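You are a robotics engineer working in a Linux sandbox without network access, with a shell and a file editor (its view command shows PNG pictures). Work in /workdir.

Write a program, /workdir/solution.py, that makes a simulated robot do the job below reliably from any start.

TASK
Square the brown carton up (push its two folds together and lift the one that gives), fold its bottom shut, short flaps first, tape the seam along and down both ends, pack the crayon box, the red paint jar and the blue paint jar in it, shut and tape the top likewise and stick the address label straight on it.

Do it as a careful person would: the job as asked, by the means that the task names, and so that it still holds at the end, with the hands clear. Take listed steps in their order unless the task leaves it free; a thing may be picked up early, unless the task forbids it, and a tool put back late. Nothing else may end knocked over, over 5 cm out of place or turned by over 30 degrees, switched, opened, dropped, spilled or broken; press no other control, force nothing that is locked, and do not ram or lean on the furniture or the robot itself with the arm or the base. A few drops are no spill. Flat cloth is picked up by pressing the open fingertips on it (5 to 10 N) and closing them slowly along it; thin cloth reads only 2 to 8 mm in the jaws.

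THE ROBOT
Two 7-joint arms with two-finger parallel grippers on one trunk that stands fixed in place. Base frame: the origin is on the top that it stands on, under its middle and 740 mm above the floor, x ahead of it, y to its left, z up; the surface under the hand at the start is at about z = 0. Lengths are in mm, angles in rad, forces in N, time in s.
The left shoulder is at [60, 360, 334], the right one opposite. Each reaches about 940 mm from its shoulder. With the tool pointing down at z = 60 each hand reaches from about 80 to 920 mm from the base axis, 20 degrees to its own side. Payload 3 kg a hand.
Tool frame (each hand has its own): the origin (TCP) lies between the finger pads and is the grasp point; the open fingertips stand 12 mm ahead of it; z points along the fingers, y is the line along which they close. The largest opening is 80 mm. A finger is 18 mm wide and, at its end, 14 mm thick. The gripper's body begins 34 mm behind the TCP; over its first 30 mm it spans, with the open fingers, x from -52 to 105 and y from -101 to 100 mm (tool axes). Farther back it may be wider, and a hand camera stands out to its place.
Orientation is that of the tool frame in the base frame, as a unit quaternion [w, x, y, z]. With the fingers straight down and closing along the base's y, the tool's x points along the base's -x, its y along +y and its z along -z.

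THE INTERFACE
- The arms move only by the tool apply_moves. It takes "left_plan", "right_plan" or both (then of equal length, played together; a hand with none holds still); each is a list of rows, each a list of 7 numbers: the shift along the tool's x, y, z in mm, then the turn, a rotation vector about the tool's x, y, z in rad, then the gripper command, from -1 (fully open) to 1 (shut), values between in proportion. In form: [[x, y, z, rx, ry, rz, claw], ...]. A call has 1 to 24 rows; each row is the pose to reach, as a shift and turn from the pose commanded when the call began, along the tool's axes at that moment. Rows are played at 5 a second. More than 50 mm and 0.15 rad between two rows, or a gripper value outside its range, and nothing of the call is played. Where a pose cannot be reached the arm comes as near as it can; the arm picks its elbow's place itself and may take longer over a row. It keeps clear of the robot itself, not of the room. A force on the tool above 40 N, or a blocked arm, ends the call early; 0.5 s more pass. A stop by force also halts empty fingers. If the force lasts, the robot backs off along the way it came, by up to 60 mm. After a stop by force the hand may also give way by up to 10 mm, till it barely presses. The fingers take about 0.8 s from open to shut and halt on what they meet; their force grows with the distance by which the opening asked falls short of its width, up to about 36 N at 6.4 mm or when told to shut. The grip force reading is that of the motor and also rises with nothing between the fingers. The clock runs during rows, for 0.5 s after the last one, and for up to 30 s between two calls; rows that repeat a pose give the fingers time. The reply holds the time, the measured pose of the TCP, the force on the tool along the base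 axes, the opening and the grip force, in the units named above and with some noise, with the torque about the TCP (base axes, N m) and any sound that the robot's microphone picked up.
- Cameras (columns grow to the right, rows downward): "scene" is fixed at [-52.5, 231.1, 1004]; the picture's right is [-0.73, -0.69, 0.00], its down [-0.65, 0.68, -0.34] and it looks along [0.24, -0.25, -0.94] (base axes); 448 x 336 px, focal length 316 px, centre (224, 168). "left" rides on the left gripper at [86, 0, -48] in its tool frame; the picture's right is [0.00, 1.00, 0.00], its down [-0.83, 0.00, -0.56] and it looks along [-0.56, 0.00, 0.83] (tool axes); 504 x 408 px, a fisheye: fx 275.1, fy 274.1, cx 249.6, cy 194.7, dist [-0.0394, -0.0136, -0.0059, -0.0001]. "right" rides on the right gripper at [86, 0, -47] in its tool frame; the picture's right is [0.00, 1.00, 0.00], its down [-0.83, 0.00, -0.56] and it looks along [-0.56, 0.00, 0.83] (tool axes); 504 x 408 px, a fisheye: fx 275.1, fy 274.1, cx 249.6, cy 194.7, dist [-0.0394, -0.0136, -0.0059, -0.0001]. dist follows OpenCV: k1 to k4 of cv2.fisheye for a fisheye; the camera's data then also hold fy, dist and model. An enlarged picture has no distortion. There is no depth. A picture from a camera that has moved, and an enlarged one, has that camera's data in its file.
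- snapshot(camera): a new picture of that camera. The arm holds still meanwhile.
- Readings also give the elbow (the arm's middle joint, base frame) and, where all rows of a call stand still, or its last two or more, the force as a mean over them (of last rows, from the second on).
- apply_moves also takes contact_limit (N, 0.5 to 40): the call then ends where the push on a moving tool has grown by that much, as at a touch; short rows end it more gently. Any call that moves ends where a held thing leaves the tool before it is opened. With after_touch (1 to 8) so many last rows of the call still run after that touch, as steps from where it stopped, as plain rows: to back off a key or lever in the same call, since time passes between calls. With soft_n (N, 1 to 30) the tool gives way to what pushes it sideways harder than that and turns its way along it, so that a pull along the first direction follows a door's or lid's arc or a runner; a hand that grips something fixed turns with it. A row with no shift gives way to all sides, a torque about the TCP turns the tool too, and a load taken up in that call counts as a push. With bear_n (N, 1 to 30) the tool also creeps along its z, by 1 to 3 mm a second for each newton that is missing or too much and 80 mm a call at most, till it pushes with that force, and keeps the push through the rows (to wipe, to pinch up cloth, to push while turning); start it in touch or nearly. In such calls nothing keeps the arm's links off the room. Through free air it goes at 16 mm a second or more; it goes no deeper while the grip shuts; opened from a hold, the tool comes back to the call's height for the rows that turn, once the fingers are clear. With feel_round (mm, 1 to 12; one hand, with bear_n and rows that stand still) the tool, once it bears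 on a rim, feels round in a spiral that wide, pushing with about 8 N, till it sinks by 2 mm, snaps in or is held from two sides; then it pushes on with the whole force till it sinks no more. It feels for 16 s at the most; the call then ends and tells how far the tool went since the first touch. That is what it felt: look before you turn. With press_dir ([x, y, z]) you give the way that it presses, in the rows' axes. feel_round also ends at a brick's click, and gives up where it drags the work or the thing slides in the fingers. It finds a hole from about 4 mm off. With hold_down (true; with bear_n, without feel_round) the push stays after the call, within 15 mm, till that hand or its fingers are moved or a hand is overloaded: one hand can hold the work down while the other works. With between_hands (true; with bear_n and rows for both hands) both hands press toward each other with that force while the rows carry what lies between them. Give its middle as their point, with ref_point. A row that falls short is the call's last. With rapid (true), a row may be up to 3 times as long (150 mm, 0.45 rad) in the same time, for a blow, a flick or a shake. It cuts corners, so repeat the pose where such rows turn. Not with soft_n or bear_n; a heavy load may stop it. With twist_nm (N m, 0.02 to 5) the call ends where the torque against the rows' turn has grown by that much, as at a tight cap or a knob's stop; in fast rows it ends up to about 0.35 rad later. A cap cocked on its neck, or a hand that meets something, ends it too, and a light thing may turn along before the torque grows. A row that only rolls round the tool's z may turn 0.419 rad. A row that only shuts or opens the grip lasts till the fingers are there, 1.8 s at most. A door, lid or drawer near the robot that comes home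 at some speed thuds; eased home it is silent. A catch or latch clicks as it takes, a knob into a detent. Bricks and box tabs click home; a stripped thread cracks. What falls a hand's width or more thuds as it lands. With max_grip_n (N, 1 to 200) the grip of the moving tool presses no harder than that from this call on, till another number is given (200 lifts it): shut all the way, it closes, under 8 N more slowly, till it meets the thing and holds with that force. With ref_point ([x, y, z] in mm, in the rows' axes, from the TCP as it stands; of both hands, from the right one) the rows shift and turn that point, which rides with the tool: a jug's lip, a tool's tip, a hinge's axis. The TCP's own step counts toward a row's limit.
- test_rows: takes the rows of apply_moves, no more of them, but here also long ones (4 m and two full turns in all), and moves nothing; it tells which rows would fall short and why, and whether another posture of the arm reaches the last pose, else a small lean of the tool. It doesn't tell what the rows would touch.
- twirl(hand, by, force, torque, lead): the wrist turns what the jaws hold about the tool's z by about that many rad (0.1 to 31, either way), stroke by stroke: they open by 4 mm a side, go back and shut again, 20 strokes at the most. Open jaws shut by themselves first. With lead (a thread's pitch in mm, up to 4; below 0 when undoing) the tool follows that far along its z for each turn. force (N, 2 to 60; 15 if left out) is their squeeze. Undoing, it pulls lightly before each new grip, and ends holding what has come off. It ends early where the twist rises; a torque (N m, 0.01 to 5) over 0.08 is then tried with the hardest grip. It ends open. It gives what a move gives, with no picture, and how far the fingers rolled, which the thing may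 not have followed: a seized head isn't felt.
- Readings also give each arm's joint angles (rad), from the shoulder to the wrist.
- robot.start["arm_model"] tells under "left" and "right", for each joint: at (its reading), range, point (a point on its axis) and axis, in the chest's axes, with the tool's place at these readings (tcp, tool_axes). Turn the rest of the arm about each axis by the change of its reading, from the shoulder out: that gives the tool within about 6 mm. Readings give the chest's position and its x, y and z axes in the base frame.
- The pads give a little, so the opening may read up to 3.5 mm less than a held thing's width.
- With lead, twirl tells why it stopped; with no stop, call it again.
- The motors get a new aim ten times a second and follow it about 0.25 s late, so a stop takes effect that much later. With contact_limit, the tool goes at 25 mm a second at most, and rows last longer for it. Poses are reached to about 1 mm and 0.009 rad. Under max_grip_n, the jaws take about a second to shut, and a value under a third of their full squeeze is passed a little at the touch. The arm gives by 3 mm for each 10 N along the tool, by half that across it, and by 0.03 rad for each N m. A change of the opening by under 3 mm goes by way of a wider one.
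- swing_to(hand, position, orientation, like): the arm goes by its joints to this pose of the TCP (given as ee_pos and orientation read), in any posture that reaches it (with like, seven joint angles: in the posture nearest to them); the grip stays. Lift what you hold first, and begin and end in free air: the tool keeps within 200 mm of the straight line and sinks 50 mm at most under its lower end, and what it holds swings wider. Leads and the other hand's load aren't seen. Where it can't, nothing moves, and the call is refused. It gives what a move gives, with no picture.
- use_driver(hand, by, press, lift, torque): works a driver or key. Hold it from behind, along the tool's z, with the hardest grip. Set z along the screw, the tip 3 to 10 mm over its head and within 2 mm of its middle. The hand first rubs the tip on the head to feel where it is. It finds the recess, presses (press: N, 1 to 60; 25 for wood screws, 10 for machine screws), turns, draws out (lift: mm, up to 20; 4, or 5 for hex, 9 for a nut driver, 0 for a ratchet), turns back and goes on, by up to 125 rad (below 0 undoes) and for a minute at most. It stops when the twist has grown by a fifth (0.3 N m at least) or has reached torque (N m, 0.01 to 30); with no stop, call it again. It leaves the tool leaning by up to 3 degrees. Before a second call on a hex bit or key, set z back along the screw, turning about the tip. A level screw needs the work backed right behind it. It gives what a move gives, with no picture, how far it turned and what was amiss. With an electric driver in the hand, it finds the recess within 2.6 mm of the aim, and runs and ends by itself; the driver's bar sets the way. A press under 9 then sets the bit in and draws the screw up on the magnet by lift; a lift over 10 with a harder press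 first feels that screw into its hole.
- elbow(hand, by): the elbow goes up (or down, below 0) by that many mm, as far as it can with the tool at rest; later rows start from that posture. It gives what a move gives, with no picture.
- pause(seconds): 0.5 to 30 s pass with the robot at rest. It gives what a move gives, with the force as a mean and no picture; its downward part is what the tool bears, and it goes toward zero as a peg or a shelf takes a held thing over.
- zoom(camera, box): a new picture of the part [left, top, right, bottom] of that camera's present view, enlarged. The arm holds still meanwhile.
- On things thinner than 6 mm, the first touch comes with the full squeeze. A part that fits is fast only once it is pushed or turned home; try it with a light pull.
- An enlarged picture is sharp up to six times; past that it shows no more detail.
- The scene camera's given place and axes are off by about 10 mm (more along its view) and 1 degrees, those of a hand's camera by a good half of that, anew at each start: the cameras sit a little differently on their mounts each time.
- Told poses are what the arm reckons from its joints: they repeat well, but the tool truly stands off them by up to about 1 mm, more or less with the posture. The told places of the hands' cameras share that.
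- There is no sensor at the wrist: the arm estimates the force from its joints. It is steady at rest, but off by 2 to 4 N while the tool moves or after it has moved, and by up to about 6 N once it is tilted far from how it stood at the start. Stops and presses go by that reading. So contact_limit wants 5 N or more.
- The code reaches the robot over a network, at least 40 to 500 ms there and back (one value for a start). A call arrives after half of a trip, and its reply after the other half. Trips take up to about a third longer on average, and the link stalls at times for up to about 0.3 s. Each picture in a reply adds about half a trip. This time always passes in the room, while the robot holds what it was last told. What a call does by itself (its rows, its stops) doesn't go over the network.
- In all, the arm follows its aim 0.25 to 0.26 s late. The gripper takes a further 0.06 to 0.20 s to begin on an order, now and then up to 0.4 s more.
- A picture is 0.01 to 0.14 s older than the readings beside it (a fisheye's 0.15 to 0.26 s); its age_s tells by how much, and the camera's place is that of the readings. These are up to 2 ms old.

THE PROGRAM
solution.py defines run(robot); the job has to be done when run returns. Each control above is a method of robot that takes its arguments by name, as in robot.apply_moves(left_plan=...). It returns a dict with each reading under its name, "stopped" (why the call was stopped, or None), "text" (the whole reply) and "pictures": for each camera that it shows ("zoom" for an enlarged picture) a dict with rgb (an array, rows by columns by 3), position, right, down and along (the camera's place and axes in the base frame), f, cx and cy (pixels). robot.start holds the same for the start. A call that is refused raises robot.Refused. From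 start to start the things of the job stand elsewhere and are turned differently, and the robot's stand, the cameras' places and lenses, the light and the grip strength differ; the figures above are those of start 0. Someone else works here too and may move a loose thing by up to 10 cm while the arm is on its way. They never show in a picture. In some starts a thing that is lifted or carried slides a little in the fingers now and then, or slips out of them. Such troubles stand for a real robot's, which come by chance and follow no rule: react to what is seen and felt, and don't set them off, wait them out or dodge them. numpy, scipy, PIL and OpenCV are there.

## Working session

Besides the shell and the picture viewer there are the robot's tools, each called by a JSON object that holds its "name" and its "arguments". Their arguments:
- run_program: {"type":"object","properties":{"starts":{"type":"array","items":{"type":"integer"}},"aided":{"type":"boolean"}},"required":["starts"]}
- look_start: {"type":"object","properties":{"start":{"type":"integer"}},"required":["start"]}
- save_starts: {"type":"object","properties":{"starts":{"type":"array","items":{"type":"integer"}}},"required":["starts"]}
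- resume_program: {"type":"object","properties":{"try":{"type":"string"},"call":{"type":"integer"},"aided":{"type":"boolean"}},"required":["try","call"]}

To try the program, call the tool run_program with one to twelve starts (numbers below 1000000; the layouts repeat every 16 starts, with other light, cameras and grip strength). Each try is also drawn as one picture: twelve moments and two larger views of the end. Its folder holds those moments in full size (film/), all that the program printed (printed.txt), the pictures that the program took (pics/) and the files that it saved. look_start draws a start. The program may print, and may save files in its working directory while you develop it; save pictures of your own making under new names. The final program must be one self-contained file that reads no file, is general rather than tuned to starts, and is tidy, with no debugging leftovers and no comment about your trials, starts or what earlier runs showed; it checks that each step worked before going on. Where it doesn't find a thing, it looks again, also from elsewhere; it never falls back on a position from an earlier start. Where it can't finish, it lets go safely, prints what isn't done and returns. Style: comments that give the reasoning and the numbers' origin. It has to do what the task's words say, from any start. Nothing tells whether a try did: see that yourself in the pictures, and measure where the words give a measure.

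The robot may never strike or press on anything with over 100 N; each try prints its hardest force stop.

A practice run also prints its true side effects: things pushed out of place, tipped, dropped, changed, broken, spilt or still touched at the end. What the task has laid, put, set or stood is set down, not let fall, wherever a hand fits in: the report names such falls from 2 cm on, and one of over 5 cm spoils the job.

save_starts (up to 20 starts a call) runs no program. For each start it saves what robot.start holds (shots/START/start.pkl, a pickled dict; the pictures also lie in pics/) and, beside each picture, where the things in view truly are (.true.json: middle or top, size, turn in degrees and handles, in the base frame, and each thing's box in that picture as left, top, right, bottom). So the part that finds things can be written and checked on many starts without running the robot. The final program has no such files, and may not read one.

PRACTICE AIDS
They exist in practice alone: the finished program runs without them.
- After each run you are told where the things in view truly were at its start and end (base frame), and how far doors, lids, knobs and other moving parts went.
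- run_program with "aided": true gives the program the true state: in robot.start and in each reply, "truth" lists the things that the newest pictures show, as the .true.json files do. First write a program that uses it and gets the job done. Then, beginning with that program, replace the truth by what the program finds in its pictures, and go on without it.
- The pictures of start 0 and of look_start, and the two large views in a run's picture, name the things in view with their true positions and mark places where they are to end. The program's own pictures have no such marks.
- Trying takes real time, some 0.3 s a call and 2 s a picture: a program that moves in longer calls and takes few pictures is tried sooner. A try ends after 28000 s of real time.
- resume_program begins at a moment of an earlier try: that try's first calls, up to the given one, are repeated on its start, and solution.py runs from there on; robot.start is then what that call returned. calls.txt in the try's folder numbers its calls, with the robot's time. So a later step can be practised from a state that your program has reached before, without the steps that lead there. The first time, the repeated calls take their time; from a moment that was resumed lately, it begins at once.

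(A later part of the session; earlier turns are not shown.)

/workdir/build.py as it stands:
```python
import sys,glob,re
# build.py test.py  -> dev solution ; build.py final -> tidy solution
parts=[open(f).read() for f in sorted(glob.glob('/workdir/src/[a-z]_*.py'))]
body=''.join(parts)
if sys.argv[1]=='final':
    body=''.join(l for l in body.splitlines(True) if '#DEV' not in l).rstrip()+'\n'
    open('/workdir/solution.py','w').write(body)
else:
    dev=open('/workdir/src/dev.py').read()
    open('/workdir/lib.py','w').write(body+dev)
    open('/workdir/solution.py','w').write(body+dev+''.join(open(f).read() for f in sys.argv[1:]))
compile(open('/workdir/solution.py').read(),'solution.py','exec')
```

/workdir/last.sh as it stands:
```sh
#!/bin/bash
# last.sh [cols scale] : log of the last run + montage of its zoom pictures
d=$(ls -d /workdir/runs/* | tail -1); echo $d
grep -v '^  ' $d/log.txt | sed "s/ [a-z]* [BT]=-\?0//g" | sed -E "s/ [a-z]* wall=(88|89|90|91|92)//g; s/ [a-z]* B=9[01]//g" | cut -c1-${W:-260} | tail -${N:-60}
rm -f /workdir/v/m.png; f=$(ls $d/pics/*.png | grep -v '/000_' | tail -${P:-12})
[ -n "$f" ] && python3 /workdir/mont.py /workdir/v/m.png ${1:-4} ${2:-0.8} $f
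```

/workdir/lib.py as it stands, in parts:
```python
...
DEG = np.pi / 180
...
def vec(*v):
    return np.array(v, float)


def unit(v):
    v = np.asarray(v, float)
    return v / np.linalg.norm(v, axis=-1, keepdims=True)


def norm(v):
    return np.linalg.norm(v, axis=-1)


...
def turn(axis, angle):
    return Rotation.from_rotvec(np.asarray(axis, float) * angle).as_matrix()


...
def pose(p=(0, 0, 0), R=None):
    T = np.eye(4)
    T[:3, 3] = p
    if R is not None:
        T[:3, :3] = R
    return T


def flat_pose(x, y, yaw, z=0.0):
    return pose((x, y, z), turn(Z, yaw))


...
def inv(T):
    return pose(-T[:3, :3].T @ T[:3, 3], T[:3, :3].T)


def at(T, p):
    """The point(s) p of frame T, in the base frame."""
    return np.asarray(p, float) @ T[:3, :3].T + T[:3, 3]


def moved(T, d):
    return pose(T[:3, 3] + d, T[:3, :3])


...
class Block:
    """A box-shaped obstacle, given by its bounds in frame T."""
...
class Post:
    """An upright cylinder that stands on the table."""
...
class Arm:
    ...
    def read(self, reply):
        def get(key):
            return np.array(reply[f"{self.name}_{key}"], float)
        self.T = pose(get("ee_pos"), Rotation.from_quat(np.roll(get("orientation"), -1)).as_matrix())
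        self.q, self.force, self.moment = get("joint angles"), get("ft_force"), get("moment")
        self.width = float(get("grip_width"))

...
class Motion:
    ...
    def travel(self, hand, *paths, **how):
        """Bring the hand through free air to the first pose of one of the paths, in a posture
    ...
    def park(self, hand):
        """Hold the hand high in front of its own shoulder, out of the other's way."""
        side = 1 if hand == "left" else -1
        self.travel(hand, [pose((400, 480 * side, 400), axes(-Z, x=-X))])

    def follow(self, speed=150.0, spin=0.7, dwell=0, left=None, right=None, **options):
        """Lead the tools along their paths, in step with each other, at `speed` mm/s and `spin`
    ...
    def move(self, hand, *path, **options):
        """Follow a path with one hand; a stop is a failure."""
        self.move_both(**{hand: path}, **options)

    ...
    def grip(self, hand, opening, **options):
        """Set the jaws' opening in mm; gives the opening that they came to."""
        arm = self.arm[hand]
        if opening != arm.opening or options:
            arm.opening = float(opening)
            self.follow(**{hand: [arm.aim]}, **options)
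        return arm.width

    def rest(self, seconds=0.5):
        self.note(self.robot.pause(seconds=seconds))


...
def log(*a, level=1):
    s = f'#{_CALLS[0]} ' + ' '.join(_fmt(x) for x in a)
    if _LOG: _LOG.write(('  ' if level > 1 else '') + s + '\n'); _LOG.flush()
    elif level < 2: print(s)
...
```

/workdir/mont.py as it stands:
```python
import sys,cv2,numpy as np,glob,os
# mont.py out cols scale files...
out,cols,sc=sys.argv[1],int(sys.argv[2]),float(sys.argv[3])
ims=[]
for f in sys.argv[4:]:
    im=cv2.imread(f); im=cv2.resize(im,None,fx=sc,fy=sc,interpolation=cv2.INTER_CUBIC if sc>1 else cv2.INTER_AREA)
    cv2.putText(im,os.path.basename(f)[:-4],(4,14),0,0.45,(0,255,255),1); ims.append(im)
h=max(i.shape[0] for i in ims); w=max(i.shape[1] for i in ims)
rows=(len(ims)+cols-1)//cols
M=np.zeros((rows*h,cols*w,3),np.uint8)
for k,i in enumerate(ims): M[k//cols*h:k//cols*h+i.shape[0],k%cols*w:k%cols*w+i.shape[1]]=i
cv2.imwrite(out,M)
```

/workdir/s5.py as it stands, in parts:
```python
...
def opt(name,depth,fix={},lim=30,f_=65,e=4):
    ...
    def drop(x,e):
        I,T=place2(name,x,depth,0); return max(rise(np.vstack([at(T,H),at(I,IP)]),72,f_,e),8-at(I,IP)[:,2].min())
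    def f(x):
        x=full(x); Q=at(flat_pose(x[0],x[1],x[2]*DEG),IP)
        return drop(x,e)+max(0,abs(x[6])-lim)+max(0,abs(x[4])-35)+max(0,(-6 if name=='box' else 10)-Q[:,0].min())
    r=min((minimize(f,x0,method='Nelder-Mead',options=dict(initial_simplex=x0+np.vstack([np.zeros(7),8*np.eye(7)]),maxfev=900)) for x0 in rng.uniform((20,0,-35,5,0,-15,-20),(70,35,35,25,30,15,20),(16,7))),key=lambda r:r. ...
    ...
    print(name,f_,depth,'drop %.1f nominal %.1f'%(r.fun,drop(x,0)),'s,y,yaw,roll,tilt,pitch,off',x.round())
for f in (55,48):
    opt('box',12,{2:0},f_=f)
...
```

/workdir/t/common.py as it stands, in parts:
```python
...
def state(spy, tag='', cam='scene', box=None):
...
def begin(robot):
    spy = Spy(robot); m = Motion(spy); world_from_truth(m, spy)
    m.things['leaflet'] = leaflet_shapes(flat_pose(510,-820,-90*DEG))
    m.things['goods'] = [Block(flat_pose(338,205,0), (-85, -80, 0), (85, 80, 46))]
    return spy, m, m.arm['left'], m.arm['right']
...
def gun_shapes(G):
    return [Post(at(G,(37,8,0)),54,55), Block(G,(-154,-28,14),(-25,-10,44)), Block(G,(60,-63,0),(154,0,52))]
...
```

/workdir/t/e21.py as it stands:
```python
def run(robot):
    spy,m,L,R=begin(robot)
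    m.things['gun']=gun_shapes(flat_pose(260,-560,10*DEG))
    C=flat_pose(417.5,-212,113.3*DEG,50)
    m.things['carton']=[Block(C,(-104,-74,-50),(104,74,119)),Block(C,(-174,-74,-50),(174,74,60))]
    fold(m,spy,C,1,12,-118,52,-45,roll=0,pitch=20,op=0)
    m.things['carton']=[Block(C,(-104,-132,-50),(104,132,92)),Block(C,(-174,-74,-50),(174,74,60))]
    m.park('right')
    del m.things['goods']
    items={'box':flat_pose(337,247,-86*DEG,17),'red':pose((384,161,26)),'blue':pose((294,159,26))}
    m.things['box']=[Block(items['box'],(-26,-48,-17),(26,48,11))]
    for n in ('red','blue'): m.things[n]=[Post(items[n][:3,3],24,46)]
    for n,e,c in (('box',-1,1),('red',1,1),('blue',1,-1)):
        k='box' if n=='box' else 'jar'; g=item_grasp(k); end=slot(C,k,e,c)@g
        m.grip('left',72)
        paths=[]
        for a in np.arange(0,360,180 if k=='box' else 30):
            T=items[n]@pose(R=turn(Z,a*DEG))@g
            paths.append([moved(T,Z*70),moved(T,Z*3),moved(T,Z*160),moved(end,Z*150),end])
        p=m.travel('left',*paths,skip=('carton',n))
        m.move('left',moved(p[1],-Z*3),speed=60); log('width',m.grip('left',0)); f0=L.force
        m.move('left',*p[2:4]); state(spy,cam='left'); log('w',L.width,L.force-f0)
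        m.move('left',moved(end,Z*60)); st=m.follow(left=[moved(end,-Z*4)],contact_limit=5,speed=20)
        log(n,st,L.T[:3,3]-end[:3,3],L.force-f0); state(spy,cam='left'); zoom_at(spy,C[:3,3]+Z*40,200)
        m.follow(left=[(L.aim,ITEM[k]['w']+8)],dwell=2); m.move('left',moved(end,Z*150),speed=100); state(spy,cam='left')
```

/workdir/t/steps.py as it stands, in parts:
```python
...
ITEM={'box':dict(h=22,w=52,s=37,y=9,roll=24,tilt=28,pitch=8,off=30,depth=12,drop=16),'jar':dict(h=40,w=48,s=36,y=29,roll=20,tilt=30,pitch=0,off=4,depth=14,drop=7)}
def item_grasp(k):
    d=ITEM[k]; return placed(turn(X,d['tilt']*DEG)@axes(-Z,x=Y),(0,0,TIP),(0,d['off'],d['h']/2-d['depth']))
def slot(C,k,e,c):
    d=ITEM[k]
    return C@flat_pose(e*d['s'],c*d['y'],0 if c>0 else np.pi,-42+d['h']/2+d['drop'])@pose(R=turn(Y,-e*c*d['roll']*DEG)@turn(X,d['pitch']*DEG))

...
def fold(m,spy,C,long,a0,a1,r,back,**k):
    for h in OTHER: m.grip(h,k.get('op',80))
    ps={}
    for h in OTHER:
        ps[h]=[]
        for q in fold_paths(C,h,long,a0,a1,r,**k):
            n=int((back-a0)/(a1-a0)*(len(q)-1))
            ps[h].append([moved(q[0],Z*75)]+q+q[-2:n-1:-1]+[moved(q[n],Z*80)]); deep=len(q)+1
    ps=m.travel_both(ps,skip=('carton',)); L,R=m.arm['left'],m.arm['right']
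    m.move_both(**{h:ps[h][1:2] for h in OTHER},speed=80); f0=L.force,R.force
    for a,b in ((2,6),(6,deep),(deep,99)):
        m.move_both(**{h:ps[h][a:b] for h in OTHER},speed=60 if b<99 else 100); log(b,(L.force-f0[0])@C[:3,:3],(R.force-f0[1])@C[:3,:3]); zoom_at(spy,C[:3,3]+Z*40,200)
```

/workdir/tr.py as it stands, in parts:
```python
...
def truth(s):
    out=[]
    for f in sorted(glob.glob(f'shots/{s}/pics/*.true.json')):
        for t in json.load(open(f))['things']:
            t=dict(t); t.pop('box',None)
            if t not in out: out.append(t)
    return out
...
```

{"name": "resume_program", "arguments": {"try": "040_start14", "call": 378, "aided": true}}

```text
start 14: the program ran to its end; ended at 557 s after 12 calls; force stops 0; side effects: parcel crayons is still touched; picture: runs/042_start14/film.png
truly, at the start (base frame, mm): crayon box middle [337.0, 247.0, 17.0], turned -176.0 degrees; brown carton inside top [68.0, -165.0, 74.0], turned -90.0 degrees; paint jar middle [384.0, 161.0, 26.0], turned -179.0 degrees; paint jar middle [294.0, 159.0, 26.0], turned -179.0 degrees; address label middle [22.0, 165.0, 75.0], turned -90.0 degrees; carton leaflet middle [510.0, -165.0, 133.0], turned -90.0 degrees; goods board middle [338.0, 205.0, 3.0], turned -179.0 degrees; purple painting shirt middle [370.0, 541.0, 6.0], its own corners (two of the hem, then the upper outer ends) [[203.0, 310.0, 8.0], [536.0, 310.0, 3.0], [622.0, 655.0, 3.0], [118.0, 655.0, 8.0]], the middle of its top edge [370.0, 744.0, 6.0], 100% lying open; orange painting shirt middle [330.0, 541.0, 2.0], its own corners (two of the hem, then the upper outer ends) [[163.0, 310.0, 2.0], [497.0, 310.0, 2.0], [582.0, 656.0, 2.0], [78.0, 656.0, 3.0]],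 the middle of its top edge [330.0, 744.0, 2.0], 100% lying open
truly, at the end (base frame, mm): brown carton middle [484.0, -183.0, 50.0], turned -67.0 degrees; crayon box middle [338.0, 247.0, 130.0], turned -176.0 degrees; brown carton inside top [418.0, -211.0, 8.0], turned -67.0 degrees; paint jar middle [384.0, 161.0, 26.0], turned -179.0 degrees; paint jar middle [294.0, 159.0, 26.0], turned -179.0 degrees; address label middle [22.0, 165.0, 75.0], turned -90.0 degrees; goods board middle [338.0, 205.0, 3.0], turned -179.0 degrees; label feeder middle [60.0, 165.0, 38.0], turned -90.0 degrees; orange painting shirt middle [330.0, 541.0, 2.0], its own corners (two of the hem, then the upper outer ends) [[163.0, 310.0, 2.0], [497.0, 310.0, 2.0], [582.0, 656.0, 2.0], [78.0, 656.0, 3.0]], the middle of its top edge [330.0, 744.0, 2.0], 100% lying open; purple painting shirt middle [370.0, 541.0, 6.0], its own corners (two of the hem, then the upper outer ends) [[203.0, 310.0, 8.0], [536.0, 310.0, 3.0], [622.0, 655.0, 3.0], [118.0, 655.0, 8.0]], the middle of its top edge [370.0, 744.0, 6.0], 100% lying open; brown carton left top flap middle [364.0, -86.0, 100.0], turned to -80.5 degrees (shut 90.0, open 0.0); brown carton right top flap middle [473.0, -338.0, 101.0], turned to -79.2 degrees (shut 90.0, open 0.0); brown carton back top flap middle [327.0, -252.0, 120.0], turned to -51.3 degrees (shut 90.0, open 0.0); brown carton left wall middle [379.0, -118.0, 50.0], turned to 88.9 degrees (shut 90.0, open 0.0); brown carton right wall middle [458.0, -306.0, 50.0], turned to 88.9 degrees (shut 90.0, open 0.0); red tape gun middle [259.0, -562.0, 29.0], turned 10.0 degrees
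truly, parts that move: brown carton right top flap turns from 90 (shut) to 0 (open) degrees: -79.2 at the start, -79.2 to -79.2 on the way, -79.2 at the end; brown carton left top flap turns from 90 (shut) to 0 (open) degrees: -80.5 at the start, -80.5 to -80.5 on the way, -80.5 at the end; brown carton back top flap turns from 90 (shut) to 0 (open) degrees: -51.3 at the start, -51.3 to -51.3 on the way, -51.3 at the end; brown carton left wall turns from 90 (shut) to 0 (open) degrees: 88.9 at the start, 88.9 to 88.9 on the way, 88.9 at the end; brown carton right wall turns from 90 (shut) to 0 (open) degrees: 88.9 at the start, 88.9 to 88.9 on the way, 88.9 at the end
```

```bash
cd /workdir && P=6 ./last.sh 3 0.8
```

```text
/workdir/runs/042_start14
#2 0 None [312.5 245.3 26.5] 50.4 [0.10 0.00 0.00] (337.0 247.0 17.0) -176.0 0
#4 3 None [312.0 245.2 29.5] 50.4 [0.20 0.10 -1.90] (337.0 247.0 20.0) -176.0 0
#6 10 None [313.2 245.4 39.7] 50.4 [0.80 -0.40 -2.10] (338.0 247.0 30.0) -176.0 0
#8 20 None [312.8 245.8 59.6] 50.4 [-0.20 0.60 -1.10] (338.0 248.0 50.0) -176.0 0
#10 30 None [313.1 245.7 89.8] 50.4 [1.10 0.30 -2.50] (338.0 248.0 80.0) -176.0 0
#12 50 None [313.1 245.6 140.4] 50.4 [1.90 0.20 -1.80] (338.0 247.0 130.0) -176.0 0
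```

View /workdir/v/m.png

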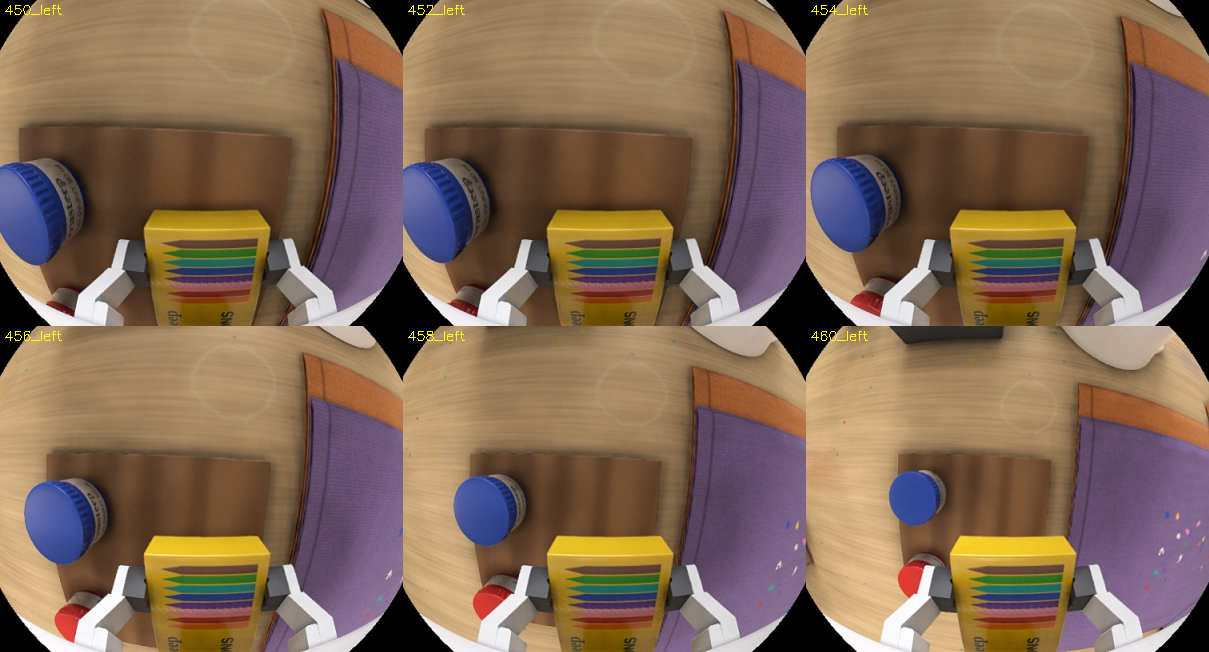

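```bash
cd /workdir && python3 - <<'E'
s=open('t/e21.py').read()
s=s.replace("    fold(m,spy,C,1,12,-118,52,-45,roll=0,pitch=20,op=0)\n","").replace("    m.park('right')\n","")
a=s.index("        m.grip('left',72)"); b=s.index("        m.move('left',*p[2:4])")
body=s[a:b]
s=s[:a]+"        if n=='box': L.opening=0; p=[0,0,moved(L.aim,Z*40),moved(end,Z*150)]; f0=L.force\n        else:\n"+''.join('    '+l for l in body.splitlines(True))+s[b:].replace("m.move('left',*p[2:4])","m.move('left',p[2],speed=70); m.move('left',p[3],speed=120)")
open('t/e23.py','w').write(s)
E
python3 build.py t/common.py t/steps.py t/e23.py && time python3 mock.py 14 040 042| tail -1
```

```text
mock ok 56.70000000000002 s 42 calls
real	0m2.894s
user	0m2.889s
sys	0m0.165s
```

{"name": "resume_program", "arguments": {"try": "042_start14", "call": 390, "aided": true}}

```text
start 14: the program crashed; ended at 615 s after 33 calls; force stops 0; side effects: none; picture: runs/043_start14/film.png
truly, at the start (base frame, mm): crayon box middle [337.0, 247.0, 17.0], turned -176.0 degrees; brown carton inside top [68.0, -165.0, 74.0], turned -90.0 degrees; paint jar middle [384.0, 161.0, 26.0], turned -179.0 degrees; paint jar middle [294.0, 159.0, 26.0], turned -179.0 degrees; address label middle [22.0, 165.0, 75.0], turned -90.0 degrees; carton leaflet middle [510.0, -165.0, 133.0], turned -90.0 degrees; goods board middle [338.0, 205.0, 3.0], turned -179.0 degrees; purple painting shirt middle [370.0, 541.0, 6.0], its own corners (two of the hem, then the upper outer ends) [[203.0, 310.0, 8.0], [536.0, 310.0, 3.0], [622.0, 655.0, 3.0], [118.0, 655.0, 8.0]], the middle of its top edge [370.0, 744.0, 6.0], 100% lying open; orange painting shirt middle [330.0, 541.0, 2.0], its own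 corners (two of the hem, then the upper outer ends) [[163.0, 310.0, 2.0], [497.0, 310.0, 2.0], [582.0, 656.0, 2.0], [78.0, 656.0, 3.0]], the middle of its top edge [330.0, 744.0, 2.0], 100% lying open
truly, at the end (base frame, mm): brown carton middle [484.0, -183.0, 50.0], turned -67.0 degrees; crayon box middle [426.0, -258.0, 18.0], turned -157.0 degrees; brown carton inside top [418.0, -211.0, 8.0], turned -67.0 degrees; paint jar middle [376.0, -188.0, 27.0], turned -127.0 degrees; paint jar middle [292.0, 147.0, 26.0], turned 175.0 degrees; address label middle [22.0, 165.0, 75.0], turned -90.0 degrees; goods board middle [338.0, 205.0, 3.0], turned -179.0 degrees; label feeder middle [60.0, 165.0, 38.0], turned -90.0 degrees; brown carton left top flap middle [364.0, -86.0, 100.0], turned to -80.5 degrees (shut 90.0, open 0.0); brown carton left wall middle [379.0, -118.0, 50.0], turned to 88.9 degrees (shut 90.0, open 0.0); brown carton right top flap middle [473.0, -338.0, 101.0], turned to -79.2 degrees (shut 90.0, open 0.0); brown carton left bottom flap middle [393.0, -151.0, 6.0], turned to 89.8 degrees (shut 90.0, open 0.0); brown carton back top flap middle [327.0, -252.0, 120.0], turned to -51.2 degrees (shut 90.0, open 0.0); brown carton front top flap middle [510.0, -172.0, 120.0], turned to -51.5 degrees (shut 90.0, open 0.0); brown carton right wall middle [458.0, -306.0, 50.0], turned to 88.9 degrees (shut 90.0, open 0.0); red tape gun middle [259.0, -562.0, 29.0], turned 10.0 degrees
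truly, parts that move: brown carton right top flap turns from 90 (shut) to 0 (open) degrees: -79.2 at the start, -79.2 to -79.2 on the way, -79.2 at the end; brown carton left top flap turns from 90 (shut) to 0 (open) degrees: -80.5 at the start, -80.5 to -80.5 on the way, -80.5 at the end; brown carton back top flap turns from 90 (shut) to 0 (open) degrees: -51.3 at the start, -51.3 to -51.2 on the way, -51.2 at the end; brown carton left wall turns from 90 (shut) to 0 (open) degrees: 88.9 at the start, 88.9 to 88.9 on the way, 88.9 at the end; brown carton right wall turns from 90 (shut) to 0 (open) degrees: 88.9 at the start, 88.9 to 88.9 on the way, 88.9 at the end; brown carton back wall turns from 90 (shut) to 0 (open) degrees: 91.1 at the start, 91.1 to 91.1 on the way, 91.1 at the end; brown carton front top flap turns from 90 (shut) to 0 (open) degrees: -51.5 at the start, -51.5 to -51.5 on the way, -51.5 at the end; brown carton right bottom flap turns from 90 (shut) to 0 (open) degrees: 89.9 at the start, 89.8 to 89.9 on the way, 89.8 at the end
Traceback (most recent call last):
  File "solution.py", line 930, in run
    m.move('left',p[2],speed=70); m.move('left',p[3],speed=120); state(spy,cam='left'); log('w',L.width,L.force-f0)
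    ~~~~~~^^^^^^^^^^^^^^^^^^^^^^
  File "solution.py", line 516, in move
    self.move_both(**{hand: path}, **options)
    ~~~~~~~~~~~~~~^^^^^^^^^^^^^^^^^^^^^^^^^^^
  File "solution.py", line 521, in move_both
    raise Failed(f"a move was stopped ({stopped})")
<run_path>.Failed: a move was stopped (stopped in row 8 (left hand): the held thing left the tool; the commanded pose is now the measured one)
```

```bash
cd /workdir && P=14 ./last.sh 5 0.6
```

```text
/workdir/runs/043_start14
#3 STATE  back T=-51 brown carton [484.0, -183.0, 50.0] yaw -67.0 tilt 90; front T=-52 left T=-80 right T=-79
#3 w 49.8 [-1.70 1.10 -1.00]
#5 box None [-1.12 -0.97 -1.67] [-3.60 -0.10 3.80]
#6 STATE  back T=-51 brown carton [484.0, -183.0, 50.0] yaw -67.0 tilt 90; front T=-52 right T=-79
#8 STATE  back T=-51 brown carton [484.0, -183.0, 50.0] yaw -67.0 tilt 90; front T=-52 right T=-79
#11 STATE  back T=-51 brown carton [484.0, -183.0, 50.0] yaw -67.0 tilt 90; front T=-52 left T=-80 right T=-79
#16 width 46.5
#19 STATE  back T=-51 brown carton [484.0, -183.0, 50.0] yaw -67.0 tilt 90; front T=-52 left T=-80 right T=-79
#19 w 46.5 [0.60 -0.70 -2.90]
#21 rows left t 597.2 [380.7 -195.2 51.5] err [-0.21 -0.41 4.77] 0.00 F [-1.30 0.30 0.00] w 46.5 q [0.86 0.93 0.09 1.37 0.37 1.31 1.25] stopped in row 16 (left hand): touch
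#21 red stopped in row 16 (left hand): touch [-0.21 -0.41 0.77] [-0.60 -0.80 -0.50]
#22 STATE  back T=-51 brown carton [484.0, -183.0, 50.0] yaw -67.0 tilt 90; front T=-52 left T=-80
#23 STATE  back T=-51 brown carton [484.0, -183.0, 50.0] yaw -67.0 tilt 90; front T=-52 left T=-80
#26 STATE  back T=-51 brown carton [484.0, -183.0, 50.0] yaw -67.0 tilt 90; front T=-52 left T=-80 right T=-79
#32 width 46.5
#33 rows left t 614.8 [295.8 157.8 130.8] err [-0.11 -0.10 -71.9] 0.01 F [-0.40 0.20 -1.20] w 0.00 q [0.66 -0.01 0.01 2.65 0.09 1.02 0.08] stopped in row 8 (left hand): the held thing left the tool
```

View /workdir/v/m.png

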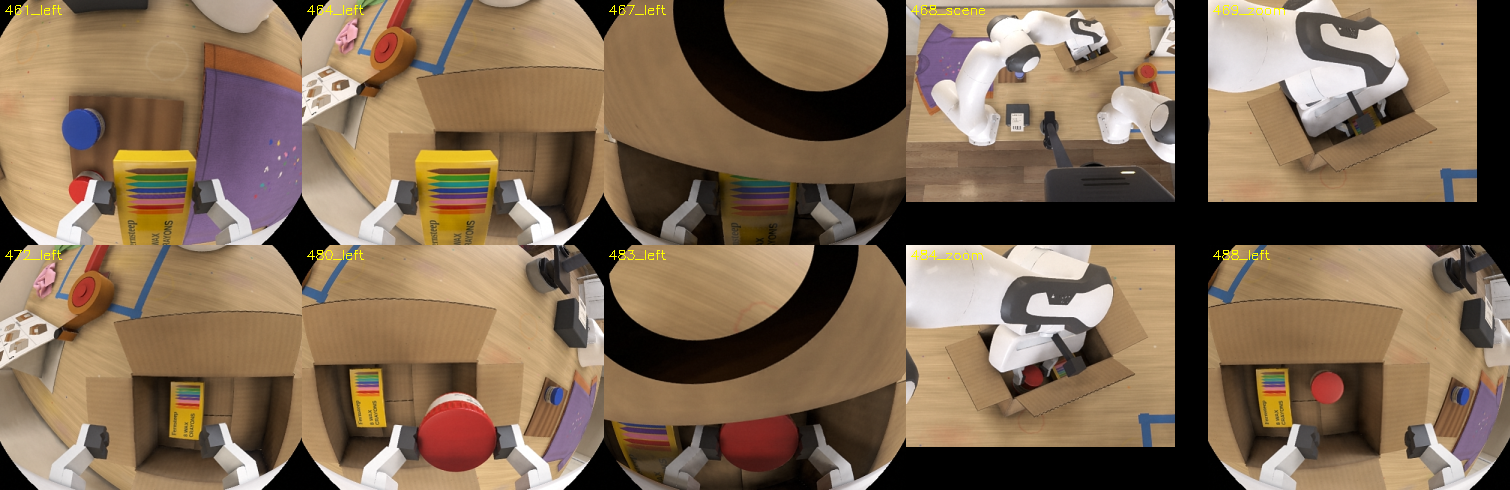

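```bash
cd /workdir
cat > t/e24.py <<'E'
def run(robot):
    spy,m,L,R=begin(robot)
    m.things['gun']=gun_shapes(flat_pose(260,-560,10*DEG))
    C=flat_pose(418,-211.5,113*DEG,50)
    m.things['carton']=[Block(C,(-104,-132,-50),(104,132,96)),Block(C,(-174,-74,-50),(174,74,60))]
    del m.things['goods']; ITEM['jar'].update(depth=18,drop=10)
    g=item_grasp('jar'); end=slot(C,'jar',1,-1)@g
    m.grip('left',72)
    Ts=[pose((292,147,26),turn(Z,a*DEG))@g for a in range(0,360,30)]
    p=m.travel('left',*[[moved(T,Z*70),moved(T,Z*3),moved(T,Z*160),moved(end,Z*150),end] for T in Ts],skip=('carton',))
    m.move('left',moved(p[1],-Z*3),speed=60); log('width',m.grip('left',0)); f0=L.force; state(spy,cam='left')
    m.move('left',*p[2:4]); state(spy,cam='left')
    m.move('left',moved(end,Z*60)); st=m.follow(left=[moved(end,-Z*4)],contact_limit=5,speed=20)
    log(st,L.T[:3,3]-end[:3,3],L.force-f0)
    m.follow(left=[(L.aim,56)],dwell=2); m.move('left',moved(end,Z*150),speed=100); state(spy,cam='left')
    fold(m,spy,C,0,-95,164,48,40)
    state(spy,cam='left')
    fold(m,spy,C,1,-70,96,52,10,roll=6,pitch=20,op=0)
    state(spy,cam='left')
E
python3 build.py t/common.py t/steps.py t/e24.py && time python3 mock.py 14 040 043| tail -1
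```

```text
mock ok 54.199999999999996 s 40 calls
real	0m2.874s
user	0m2.866s
sys	0m0.164s
```

{"name": "resume_program", "arguments": {"try": "043_start14", "call": 423, "aided": true}}

```text
start 14: the program crashed; ended at 681 s after 37 calls; force stops 1, the hardest at 51 N; side effects: parcel back top is still touched; parcel front top is still touched; picture: runs/044_start14/film.png
truly, at the start (base frame, mm): crayon box middle [337.0, 247.0, 17.0], turned -176.0 degrees; brown carton inside top [68.0, -165.0, 74.0], turned -90.0 degrees; paint jar middle [384.0, 161.0, 26.0], turned -179.0 degrees; paint jar middle [294.0, 159.0, 26.0], turned -179.0 degrees; address label middle [22.0, 165.0, 75.0], turned -90.0 degrees; carton leaflet middle [510.0, -165.0, 133.0], turned -90.0 degrees; goods board middle [338.0, 205.0, 3.0], turned -179.0 degrees; purple painting shirt middle [370.0, 541.0, 6.0], its own corners (two of the hem, then the upper outer ends) [[203.0, 310.0, 8.0], [536.0, 310.0, 3.0], [622.0, 655.0, 3.0], [118.0, 655.0, 8.0]], the middle of its top edge [370.0, 744.0, 6.0], 100% lying open; orange painting shirt middle [330.0, 541.0, 2.0], its own corners (two of the hem, then the upper outer ends) [[163.0, 310.0, 2.0], [497.0, 310.0, 2.0], [582.0, 656.0, 2.0], [78.0, 656.0, 3.0]], the middle of its top edge [330.0, 744.0, 2.0], 100% lying open
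truly, at the end (base frame, mm): brown carton middle [481.0, -189.0, 50.0], turned -73.0 degrees; crayon box middle [416.0, -259.0, 18.0], turned -163.0 degrees; paint jar middle [374.0, -186.0, 27.0], turned -132.0 degrees; address label middle [22.0, 165.0, 75.0], turned -90.0 degrees; brown carton back top flap middle [350.0, -233.0, 133.0], turned to 8.7 degrees (shut 90.0, open 0.0); brown carton front top flap middle [479.0, -190.0, 134.0], turned to 4.5 degrees (shut 90.0, open 0.0); brown carton left top flap middle [393.0, -145.0, 110.0], turned to 64.3 degrees (shut 90.0, open 0.0); brown carton right top flap middle [433.0, -275.0, 95.0], turned to 88.2 degrees (shut 90.0, open 0.0); brown carton back wall middle [345.0, -235.0, 50.0], turned to 91.1 degrees (shut 90.0, open 0.0); brown carton right wall middle [444.0, -309.0, 50.0], turned to 88.9 degrees (shut 90.0, open 0.0); brown carton left wall middle [383.0, -115.0, 50.0], turned to 88.9 degrees (shut 90.0, open 0.0); brown carton back bottom flap middle [379.0, -224.0, 2.0], turned to 90.0 degrees (shut 90.0, open 0.0); brown carton front bottom flap middle [448.0, -200.0, 2.0], turned to 90.0 degrees (shut 90.0, open 0.0); brown carton right bottom flap middle [433.0, -275.0, 6.0], turned to 89.7 degrees (shut 90.0, open 0.0); red tape gun middle [259.0, -562.0, 29.0], turned 10.0 degrees; goods board middle [338.0, 205.0, 3.0], turned -179.0 degrees
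truly, parts that move: brown carton left top flap turns from 90 (shut) to 0 (open) degrees: -80.5 at the start, -96.9 to 130.3 on the way, 64.3 at the end; brown carton right top flap turns from 90 (shut) to 0 (open) degrees: -79.2 at the start, -102.9 to 167.2 on the way, 88.2 at the end; brown carton back top flap turns from 90 (shut) to 0 (open) degrees: -51.3 at the start, -54.7 to 8.7 on the way, 8.7 at the end; brown carton left wall turns from 90 (shut) to 0 (open) degrees: 88.9 at the start, 88.9 to 88.9 on the way, 88.9 at the end; brown carton right wall turns from 90 (shut) to 0 (open) degrees: 88.9 at the start, 88.9 to 88.9 on the way, 88.9 at the end; brown carton back wall turns from 90 (shut) to 0 (open) degrees: 91.1 at the start, 91.1 to 91.1 on the way, 91.1 at the end; brown carton front top flap turns from 90 (shut) to 0 (open) degrees: -51.5 at the start, -54.8 to 4.5 on the way, 4.5 at the end; brown carton right bottom flap turns from 90 (shut) to 0 (open) degrees: 89.9 at the start, 89.7 to 89.9 on the way, 89.7 at the end
Traceback (most recent call last):
  File "solution.py", line 926, in run
    fold(m,spy,C,1,-70,96,52,10,roll=6,pitch=20,op=0)
    ~~~~^^^^^^^^^^^^^^^^^^^^^^^^^^^^^^^^^^^^^^^^^^^^^
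  File "solution.py", line 908, in fold
    m.move_both(**{h:ps[h][a:b] for h in OTHER},speed=60 if b<99 else 100); log(b,(L.force-f0[0])@C[:3,:3],(R.force-f0[1])@C[:3,:3]); zoom_at(spy,C[:3,3]+Z*40,200)
    ~~~~~~~~~~~^^^^^^^^^^^^^^^^^^^^^^^^^^^^^^^^^^^^^^^^^^^^^^^^^^^^^^^^^^^
  File "solution.py", line 521, in move_both
    raise Failed(f"a move was stopped ({stopped})")
<run_path>.Failed: a move was stopped (stopped in row 11 (left hand): the force on the tool passed its limit at 51 N (the readings are from after the stop); the commanded pose is now the measured one)
```

```bash
cd /workdir && P=12 ./last.sh 4 0.6
```

```text
/workdir/runs/044_start14
#1 TEXT heard: thud
#4 width 46.5
#5 STATE  back T=-51 brown carton [485.0, -183.0, 50.0] yaw -67.0 tilt 90; left T=-80 right T=-79
#7 STATE  back T=-51 brown carton [485.0, -183.0, 50.0] yaw -67.0 tilt 90; front T=-52 left T=-80 right T=-79
#9 None [-0.01 -0.40 -3.07] [0.90 0.40 1.30]
#12 STATE  back T=-51 brown carton [485.0, -183.0, 50.0] yaw -67.0 tilt 90; front T=-52 left T=-80 right T=-79
#21 6 [1.94 -1.58 -0.40] [-1.56 -0.10 1.60]
#23 STATE  brown carton [485.0, -183.0, 50.0] yaw -67.0 tilt 90; front T=-52 left T=-74 right T=-72
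#25 34 [-16.6 -1.08 14.8] [10.7 -1.26 1.20]
#26 STATE  brown carton [482.0, -177.0, 50.0] yaw -67.0 tilt 90; front T=-51 left T=130 right T=167
#27 99 [-0.59 -0.62 -0.10] [0.77 -1.52 -0.90]
#28 STATE  back T=-51 brown carton [482.0, -178.0, 50.0] yaw -67.0 tilt 90; front T=-51 left T=64 right T=88
#29 STATE  back T=-51 brown carton [482.0, -178.0, 50.0] yaw -67.0 tilt 90; front T=-51 left T=64 right T=88
#35 6 [1.44 -0.18 -0.20] [-0.71 -2.20 -1.60]
#36 STATE  back T=-40 brown carton [482.0, -178.0, 50.0] yaw -67.0 tilt 90; front T=-41 left T=64 right T=88
#37 rows left t 680.7 [330.1 -215.1 164.0] err [-43.8 -16.7 50.4] 0.02 F [-7.10 -0.30 1.20] w 0.00 q [1.15 0.38 -0.03 2.15 -0.24 0.27 0.13] stopped in row 11 (left hand): the force on the tool passed its limit at 51 N (the readings are from after the stop)
#37 rows right t 680.7 [501.9 -216.9 164.9] err [39.8 7.65 51.3] 0.03 F [6.10 1.20 -1.40] w 0.00 q [0.12 0.10 0.11 2.41 0.43 0.81 -2.06] stopped in row 11 (left hand): the force on the tool passed its limit at 51 N (the readings are from after the stop)
```

View /workdir/v/m.png

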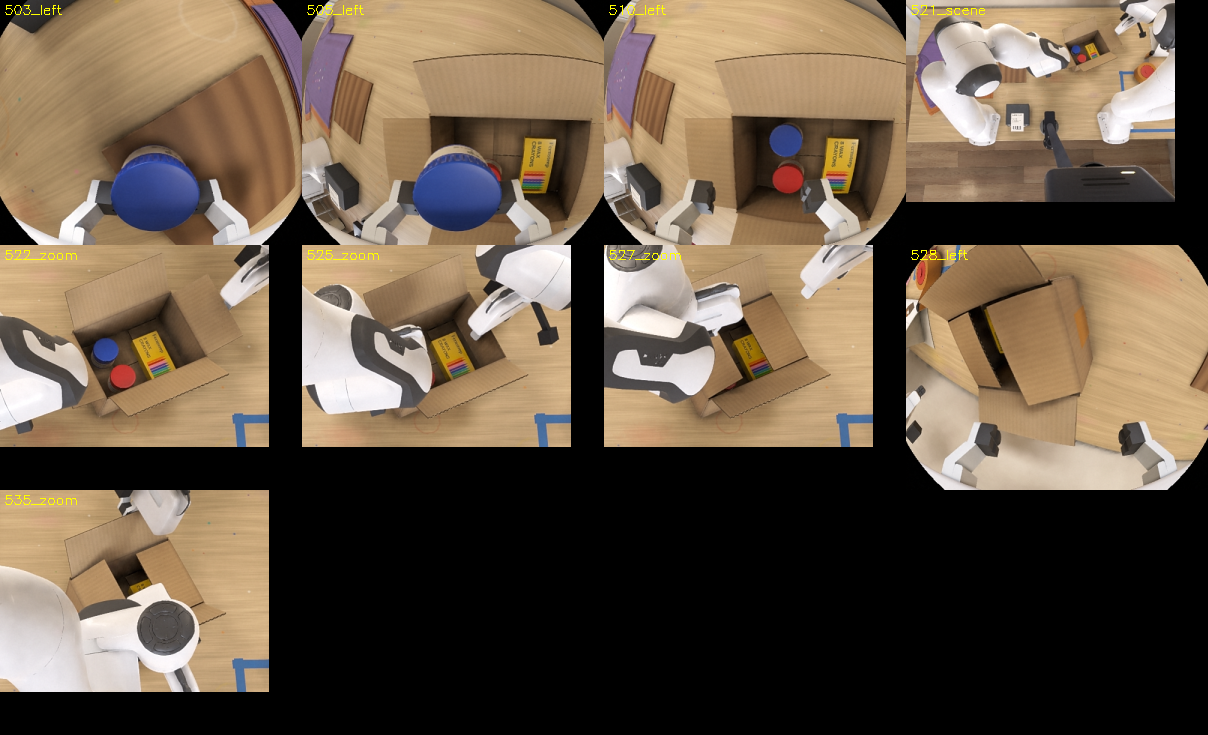

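```bash
cd /workdir
python3 - <<'E'
s=open('/workdir/s5.py').read()
s=s[:s.index('for f in (55')]
s=s.replace("(-6 if name=='box' else 10)","(-6 if name=='box' else -99)").replace("8-at(I,IP)[:,2].min())\n","8-at(I,IP)[:,2].min(),(name=='jar')*(30-at(T,H)[at(T,H)[:,0]<-12,2].min()))\n")
s+='''
for d in (15,18):
  opt('jar',d,{0:14,1:29},f_=52); opt('jar',d,{0:14,1:36},f_=52); opt('jar',d,{0:14,1:29,2:0},f_=52)
opt('box',14,{0:35,2:0},f_=52); opt('box',14,{0:35,2:0},f_=62)
'''
open('/workdir/s5.py','w').write(s)
E
python3 s5.py
```

```text
jar 52 15 drop 9.5 nominal 9.5 s,y,yaw,roll,tilt,pitch,off [14. 29. 29. 12. 22.  0.  3.]
jar 52 15 drop 11.2 nominal 11.2 s,y,yaw,roll,tilt,pitch,off [14. 36. 12. 14. 27.  0.  4.]
jar 52 15 drop 16.2 nominal 13.0 s,y,yaw,roll,tilt,pitch,off [14. 29.  0.  9. 25.  0.  3.]
jar 52 18 drop 12.5 nominal 12.5 s,y,yaw,roll,tilt,pitch,off [14. 29. 30. 12. 22.  0.  3.]
jar 52 18 drop 14.1 nominal 14.1 s,y,yaw,roll,tilt,pitch,off [14. 36. 14. 14. 27.  0.  4.]
jar 52 18 drop 18.6 nominal 15.5 s,y,yaw,roll,tilt,pitch,off [14. 29.  0.  9. 25.  0.  3.]
box 52 14 drop 18.2 nominal 18.2 s,y,yaw,roll,tilt,pitch,off [35.  4.  0. 21. 20. 13. 30.]
box 62 14 drop 16.5 nominal 16.5 s,y,yaw,roll,tilt,pitch,off [35.  3.  0. 23. 22. 10. 30.]
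```

```bash
cd /workdir && python3 - <<'E'
import re
s=open('t/steps.py').read()
s=re.sub(r"(?m)^ITEM=.*","ITEM={'box':dict(h=22,w=52,s=34,y=5,yaw=0,roll=22,tilt=22,pitch=10,off=30,depth=13,drop=17),'jar':dict(h=40,w=48,s=14,y=29,yaw=29,roll=12,tilt=22,pitch=0,off=3,depth=17,drop=11.5)}",s)
s=s.replace("0 if c>0 else np.pi,-42","(0 if c>0 else np.pi)+e*c*d['yaw']*DEG,-42")
s=s.replace("            n=int((back","            if a0<-30: q=[moved(q[0],unit((q[0]-q[-1])[:3,3]*(1,1,0))*12)]+q\n            n=int((back")
open('t/steps.py','w').write(s)
E
cat > t/e24.py <<'E'
def run(robot):
    spy,m,L,R=begin(robot)
    m.things['gun']=gun_shapes(flat_pose(260,-560,10*DEG))
    C=flat_pose(418,-211.5,113*DEG,50)
    m.things['carton']=[Block(C,(-104,-132,-50),(104,132,96)),Block(C,(-174,-74,-50),(174,74,60))]
    del m.things['goods']
    items={'red':vec(384,161,26),'blue':vec(294,159,26)}
    for n in items: m.things[n]=[Post(items[n],24,46)]
    for n,e,c in (('box',-1,1),('red',1,1),('blue',1,-1)):
        k='box' if n=='box' else 'jar'; g=item_grasp(k); end=slot(C,k,e,c)@g
        if n=='box': L.opening=0; m.move('left',moved(L.aim,Z*40),moved(end,Z*150))
        else:
          while True:
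            m.grip('left',72)
            Ts=[pose(items[n],turn(Z,a*DEG))@g for a in range(0,360,30)]
            p=m.travel('left',*[[moved(T,Z*70),moved(T,Z*3),moved(T,Z*160),moved(end,Z*150),end] for T in Ts],skip=('carton',n))
            m.move('left',moved(p[1],-Z*3),speed=60); log('width',m.grip('left',0))
            if not m.follow(left=p[2:4]): break
            m.rest(2); state(spy,cam='left'); t=min(spy.truth['jars'],key=lambda t:norm(t['centre']-items[n])); log('slipped',t); items[n]=vec(*t['centre'])
        state(spy,cam='left'); f0=L.force
        m.move('left',moved(end,Z*60)); st=m.follow(left=[moved(end,-Z*6)],contact_limit=5,speed=20)
        log(n,st,L.T[:3,3]-end[:3,3],L.force-f0)
        m.follow(left=[(L.aim,ITEM[k]['w']+8)],dwell=2); m.move('left',moved(end,Z*150),speed=100); state(spy,cam='left')
    log([at(inv(C),t['centre']) for t in spy.truth['jars']+[spy.truth['crayon box']]])
    fold(m,spy,C,0,-90,162,48,40)
    state(spy,cam='left')
    fold(m,spy,C,1,-62,96,52,10,roll=6,pitch=20,op=0)
    state(spy,cam='left')
E
python3 build.py t/common.py t/steps.py t/e24.py && time python3 mock.py 14 040 042| tail -1
```

```text
mock ok 88.30000000000001 s 60 calls
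real	0m4.080s
user	0m4.036s
sys	0m0.236s
```

{"name": "resume_program", "arguments": {"try": "042_start14", "call": 390, "aided": true}}

```text
start 14: the program crashed; ended at 681 s after 63 calls; force stops 1, the hardest at 49 N; side effects: parcel back top is still touched; parcel front top is still touched; picture: runs/045_start14/film.png
truly, at the start (base frame, mm): crayon box middle [337.0, 247.0, 17.0], turned -176.0 degrees; brown carton inside top [68.0, -165.0, 74.0], turned -90.0 degrees; paint jar middle [384.0, 161.0, 26.0], turned -179.0 degrees; paint jar middle [294.0, 159.0, 26.0], turned -179.0 degrees; address label middle [22.0, 165.0, 75.0], turned -90.0 degrees; carton leaflet middle [510.0, -165.0, 133.0], turned -90.0 degrees; goods board middle [338.0, 205.0, 3.0], turned -179.0 degrees; purple painting shirt middle [370.0, 541.0, 6.0], its own corners (two of the hem, then the upper outer ends) [[203.0, 310.0, 8.0], [536.0, 310.0, 3.0], [622.0, 655.0, 3.0], [118.0, 655.0, 8.0]], the middle of its top edge [370.0, 744.0, 6.0], 100% lying open; orange painting shirt middle [330.0, 541.0, 2.0], its own corners (two of the hem, then the upper outer ends) [[163.0, 310.0, 2.0], [497.0, 310.0, 2.0], [582.0, 656.0, 2.0], [78.0, 656.0, 3.0]], the middle of its top edge [330.0, 744.0, 2.0], 100% lying open
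truly, at the end (base frame, mm): brown carton middle [489.0, -190.0, 50.0], turned -72.0 degrees; crayon box middle [432.0, -265.0, 18.0], turned -161.0 degrees; paint jar middle [445.0, -187.0, 26.0], turned 19.0 degrees; address label middle [22.0, 165.0, 75.0], turned -90.0 degrees; brown carton front top flap middle [472.0, -196.0, 128.0], turned to 31.4 degrees (shut 90.0, open 0.0); brown carton back top flap middle [367.0, -232.0, 131.0], turned to 24.0 degrees (shut 90.0, open 0.0); brown carton right top flap middle [442.0, -276.0, 98.0], turned to 83.4 degrees (shut 90.0, open 0.0); brown carton left top flap middle [401.0, -150.0, 97.0], turned to 85.0 degrees (shut 90.0, open 0.0); brown carton back wall middle [353.0, -237.0, 50.0], turned to 90.6 degrees (shut 90.0, open 0.0); brown carton right wall middle [453.0, -310.0, 50.0], turned to 89.4 degrees (shut 90.0, open 0.0); brown carton left wall middle [389.0, -117.0, 50.0], turned to 89.4 degrees (shut 90.0, open 0.0); brown carton front bottom flap middle [455.0, -201.0, 2.0], turned to 90.1 degrees (shut 90.0, open 0.0); brown carton back bottom flap middle [387.0, -225.0, 2.0], turned to 90.0 degrees (shut 90.0, open 0.0); brown carton right bottom flap middle [442.0, -276.0, 5.0], turned to 89.7 degrees (shut 90.0, open 0.0); red tape gun middle [259.0, -562.0, 29.0], turned 10.0 degrees; goods board middle [338.0, 205.0, 3.0], turned -179.0 degrees
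truly, parts that move: brown carton left top flap turns from 90 (shut) to 0 (open) degrees: -80.5 at the start, -80.5 to 159.5 on the way, 85 at the end; brown carton right top flap turns from 90 (shut) to 0 (open) degrees: -79.2 at the start, -79.2 to 154.6 on the way, 83.4 at the end; brown carton back top flap turns from 90 (shut) to 0 (open) degrees: -51.3 at the start, -51.3 to 24 on the way, 24 at the end; brown carton left wall turns from 90 (shut) to 0 (open) degrees: 88.9 at the start, 88.9 to 89.4 on the way, 89.4 at the end; brown carton right wall turns from 90 (shut) to 0 (open) degrees: 88.9 at the start, 88.9 to 89.4 on the way, 89.4 at the end; brown carton front top flap turns from 90 (shut) to 0 (open) degrees: -51.5 at the start, -51.5 to 31.4 on the way, 31.4 at the end; brown carton back wall turns from 90 (shut) to 0 (open) degrees: 91.1 at the start, 90.6 to 91.1 on the way, 90.6 at the end; brown carton back bottom flap turns from 90 (shut) to 0 (open) degrees: 90 at the start, 90 to 90 on the way, 90 at the end
Traceback (most recent call last):
  File "solution.py", line 936, in run
    fold(m,spy,C,1,-62,96,52,10,roll=6,pitch=20,op=0)
    ~~~~^^^^^^^^^^^^^^^^^^^^^^^^^^^^^^^^^^^^^^^^^^^^^
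  File "solution.py", line 909, in fold
    m.move_both(**{h:ps[h][a:b] for h in OTHER},speed=60 if b<99 else 100); log(b,(L.force-f0[0])@C[:3,:3],(R.force-f0[1])@C[:3,:3]); zoom_at(spy,C[:3,3]+Z*40,200)
    ~~~~~~~~~~~^^^^^^^^^^^^^^^^^^^^^^^^^^^^^^^^^^^^^^^^^^^^^^^^^^^^^^^^^^^
  File "solution.py", line 521, in move_both
    raise Failed(f"a move was stopped ({stopped})")
<run_path>.Failed: a move was stopped (stopped in row 14 (left hand): the force on the tool passed its limit at 49 N (the readings are from after the stop); the commanded pose is now the measured one)
```

```bash
cd /workdir && P=15 ./last.sh 5 0.55
```

```text
/workdir/runs/045_start14
#2 STATE  back T=-51 brown carton [484.0, -183.0, 50.0] yaw -67.0 tilt 90; front T=-52 left T=-80 right T=-79
#4 rows left t 568.4 [401.6 -250.4 45.2] err [-1.60 -1.28 2.45] 0.01 F [-1.10 -0.40 -1.20] w 49.8 q [0.82 0.84 0.18 1.65 0.89 0.65 0.48] stopped in row 17 (left hand): touch
#4 box stopped in row 17 (left hand): touch [-1.60 -1.28 -3.55] [-0.60 -0.90 3.00]
#7 STATE  back T=-51 brown carton [484.0, -183.0, 50.0] yaw -67.0 tilt 90; front T=-52 left T=-80 right T=-79
#12 width 46.8
#13 rows left t 584.0 [385.8 161.6 188.8] err [-3.42 372.1 -14.9] 0.93 F [-0.70 0.20 -1.30] w 0.00 q [0.72 -0.08 -0.24 2.53 0.18 1.03 0.36] stopped in row 7 (left hand): the held thing left the tool
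#15 STATE  back T=-51 brown carton [484.0, -183.0, 50.0] yaw -67.0 tilt 90; front T=-52 left T=-80 right T=-79
#15 slipped {'name': 'paint jar', 'centre': [385.0, 139.0, 26.0], 'size': [48.0, 48.0, 40.0], 'yaw': -177.0, 'tilt': 0, 'foot_top_z': [6.0, 46.0], 'call': 15}
#19 width 46.8
#21 STATE  back T=-51 brown carton [484.0, -183.0, 50.0] yaw -67.0 tilt 90; front T=-52 left T=-80 right T=-79
#23 red None [-0.32 0.20 -4.58] [-1.20 -0.10 2.10]
#26 STATE  back T=-51 brown carton [485.0, -184.0, 50.0] yaw -67.0 tilt 90; front T=-52 left T=-80 right T=-79
#31 width 46.8
#34 STATE  back T=-51 brown carton [485.0, -184.0, 50.0] yaw -67.0 tilt 90; front T=-52 left T=-80 right T=-79
#36 blue None [0.13 0.41 -4.88] [2.00 0.20 2.60]
#39 STATE  back T=-51 brown carton [484.0, -184.0, 50.0] yaw -67.0 tilt 90; front T=-51 left T=-80 right T=-79
#39 ([16.4 32.2 -24.0] [16.7 -31.0 -24.0] [-54.2 6.71 -32.0])
#47 6 [2.42 0.06 -0.20] [0.20 2.52 3.70]
#49 STATE  brown carton [484.0, -184.0, 50.0] yaw -67.0 tilt 90; front T=-51 left T=-78 right T=-73
#51 34 [-4.83 -1.64 2.10] [4.82 -0.42 4.10]
#52 STATE  brown carton [484.0, -183.0, 50.0] yaw -66.0 tilt 90; front T=-51 left T=160 right T=155
#53 99 [0.59 -0.90 -0.40] [1.09 -0.25 1.40]
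#54 STATE  back T=-51 brown carton [484.0, -183.0, 50.0] yaw -66.0 tilt 90; front T=-51 left T=85 right T=82
#55 STATE  back T=-51 brown carton [484.0, -183.0, 50.0] yaw -66.0 tilt 90; front T=-51 left T=85 right T=82
#61 6 [-0.09 2.10 1.50] [-1.32 -1.83 -1.20]
#62 STATE  back T=-41 brown carton [484.0, -183.0, 50.0] yaw -67.0 tilt 90; front T=-39 left T=85 right T=82
#63 rows left t 681.2 [350.4 -208.1 160.6] err [-23.5 -9.65 47.0] 0.01 F [-8.00 1.80 3.00] w 0.00 q [1.05 0.40 0.03 2.14 -0.32 0.25 0.18] stopped in row 14 (left hand): the force on the tool passed its limit at 49 N (the readings are from after the stop)
#63 rows right t 681.2 [485.2 -219.7 156.7] err [23.1 4.85 43.1] 0.04 F [5.40 -1.90 6.50] w 0.00 q [0.12 0.08 0.12 2.47 0.45 0.78 -2.08] stopped in row 14 (left hand): the force on the tool passed its limit at 49 N (the readings are from after the stop)
```

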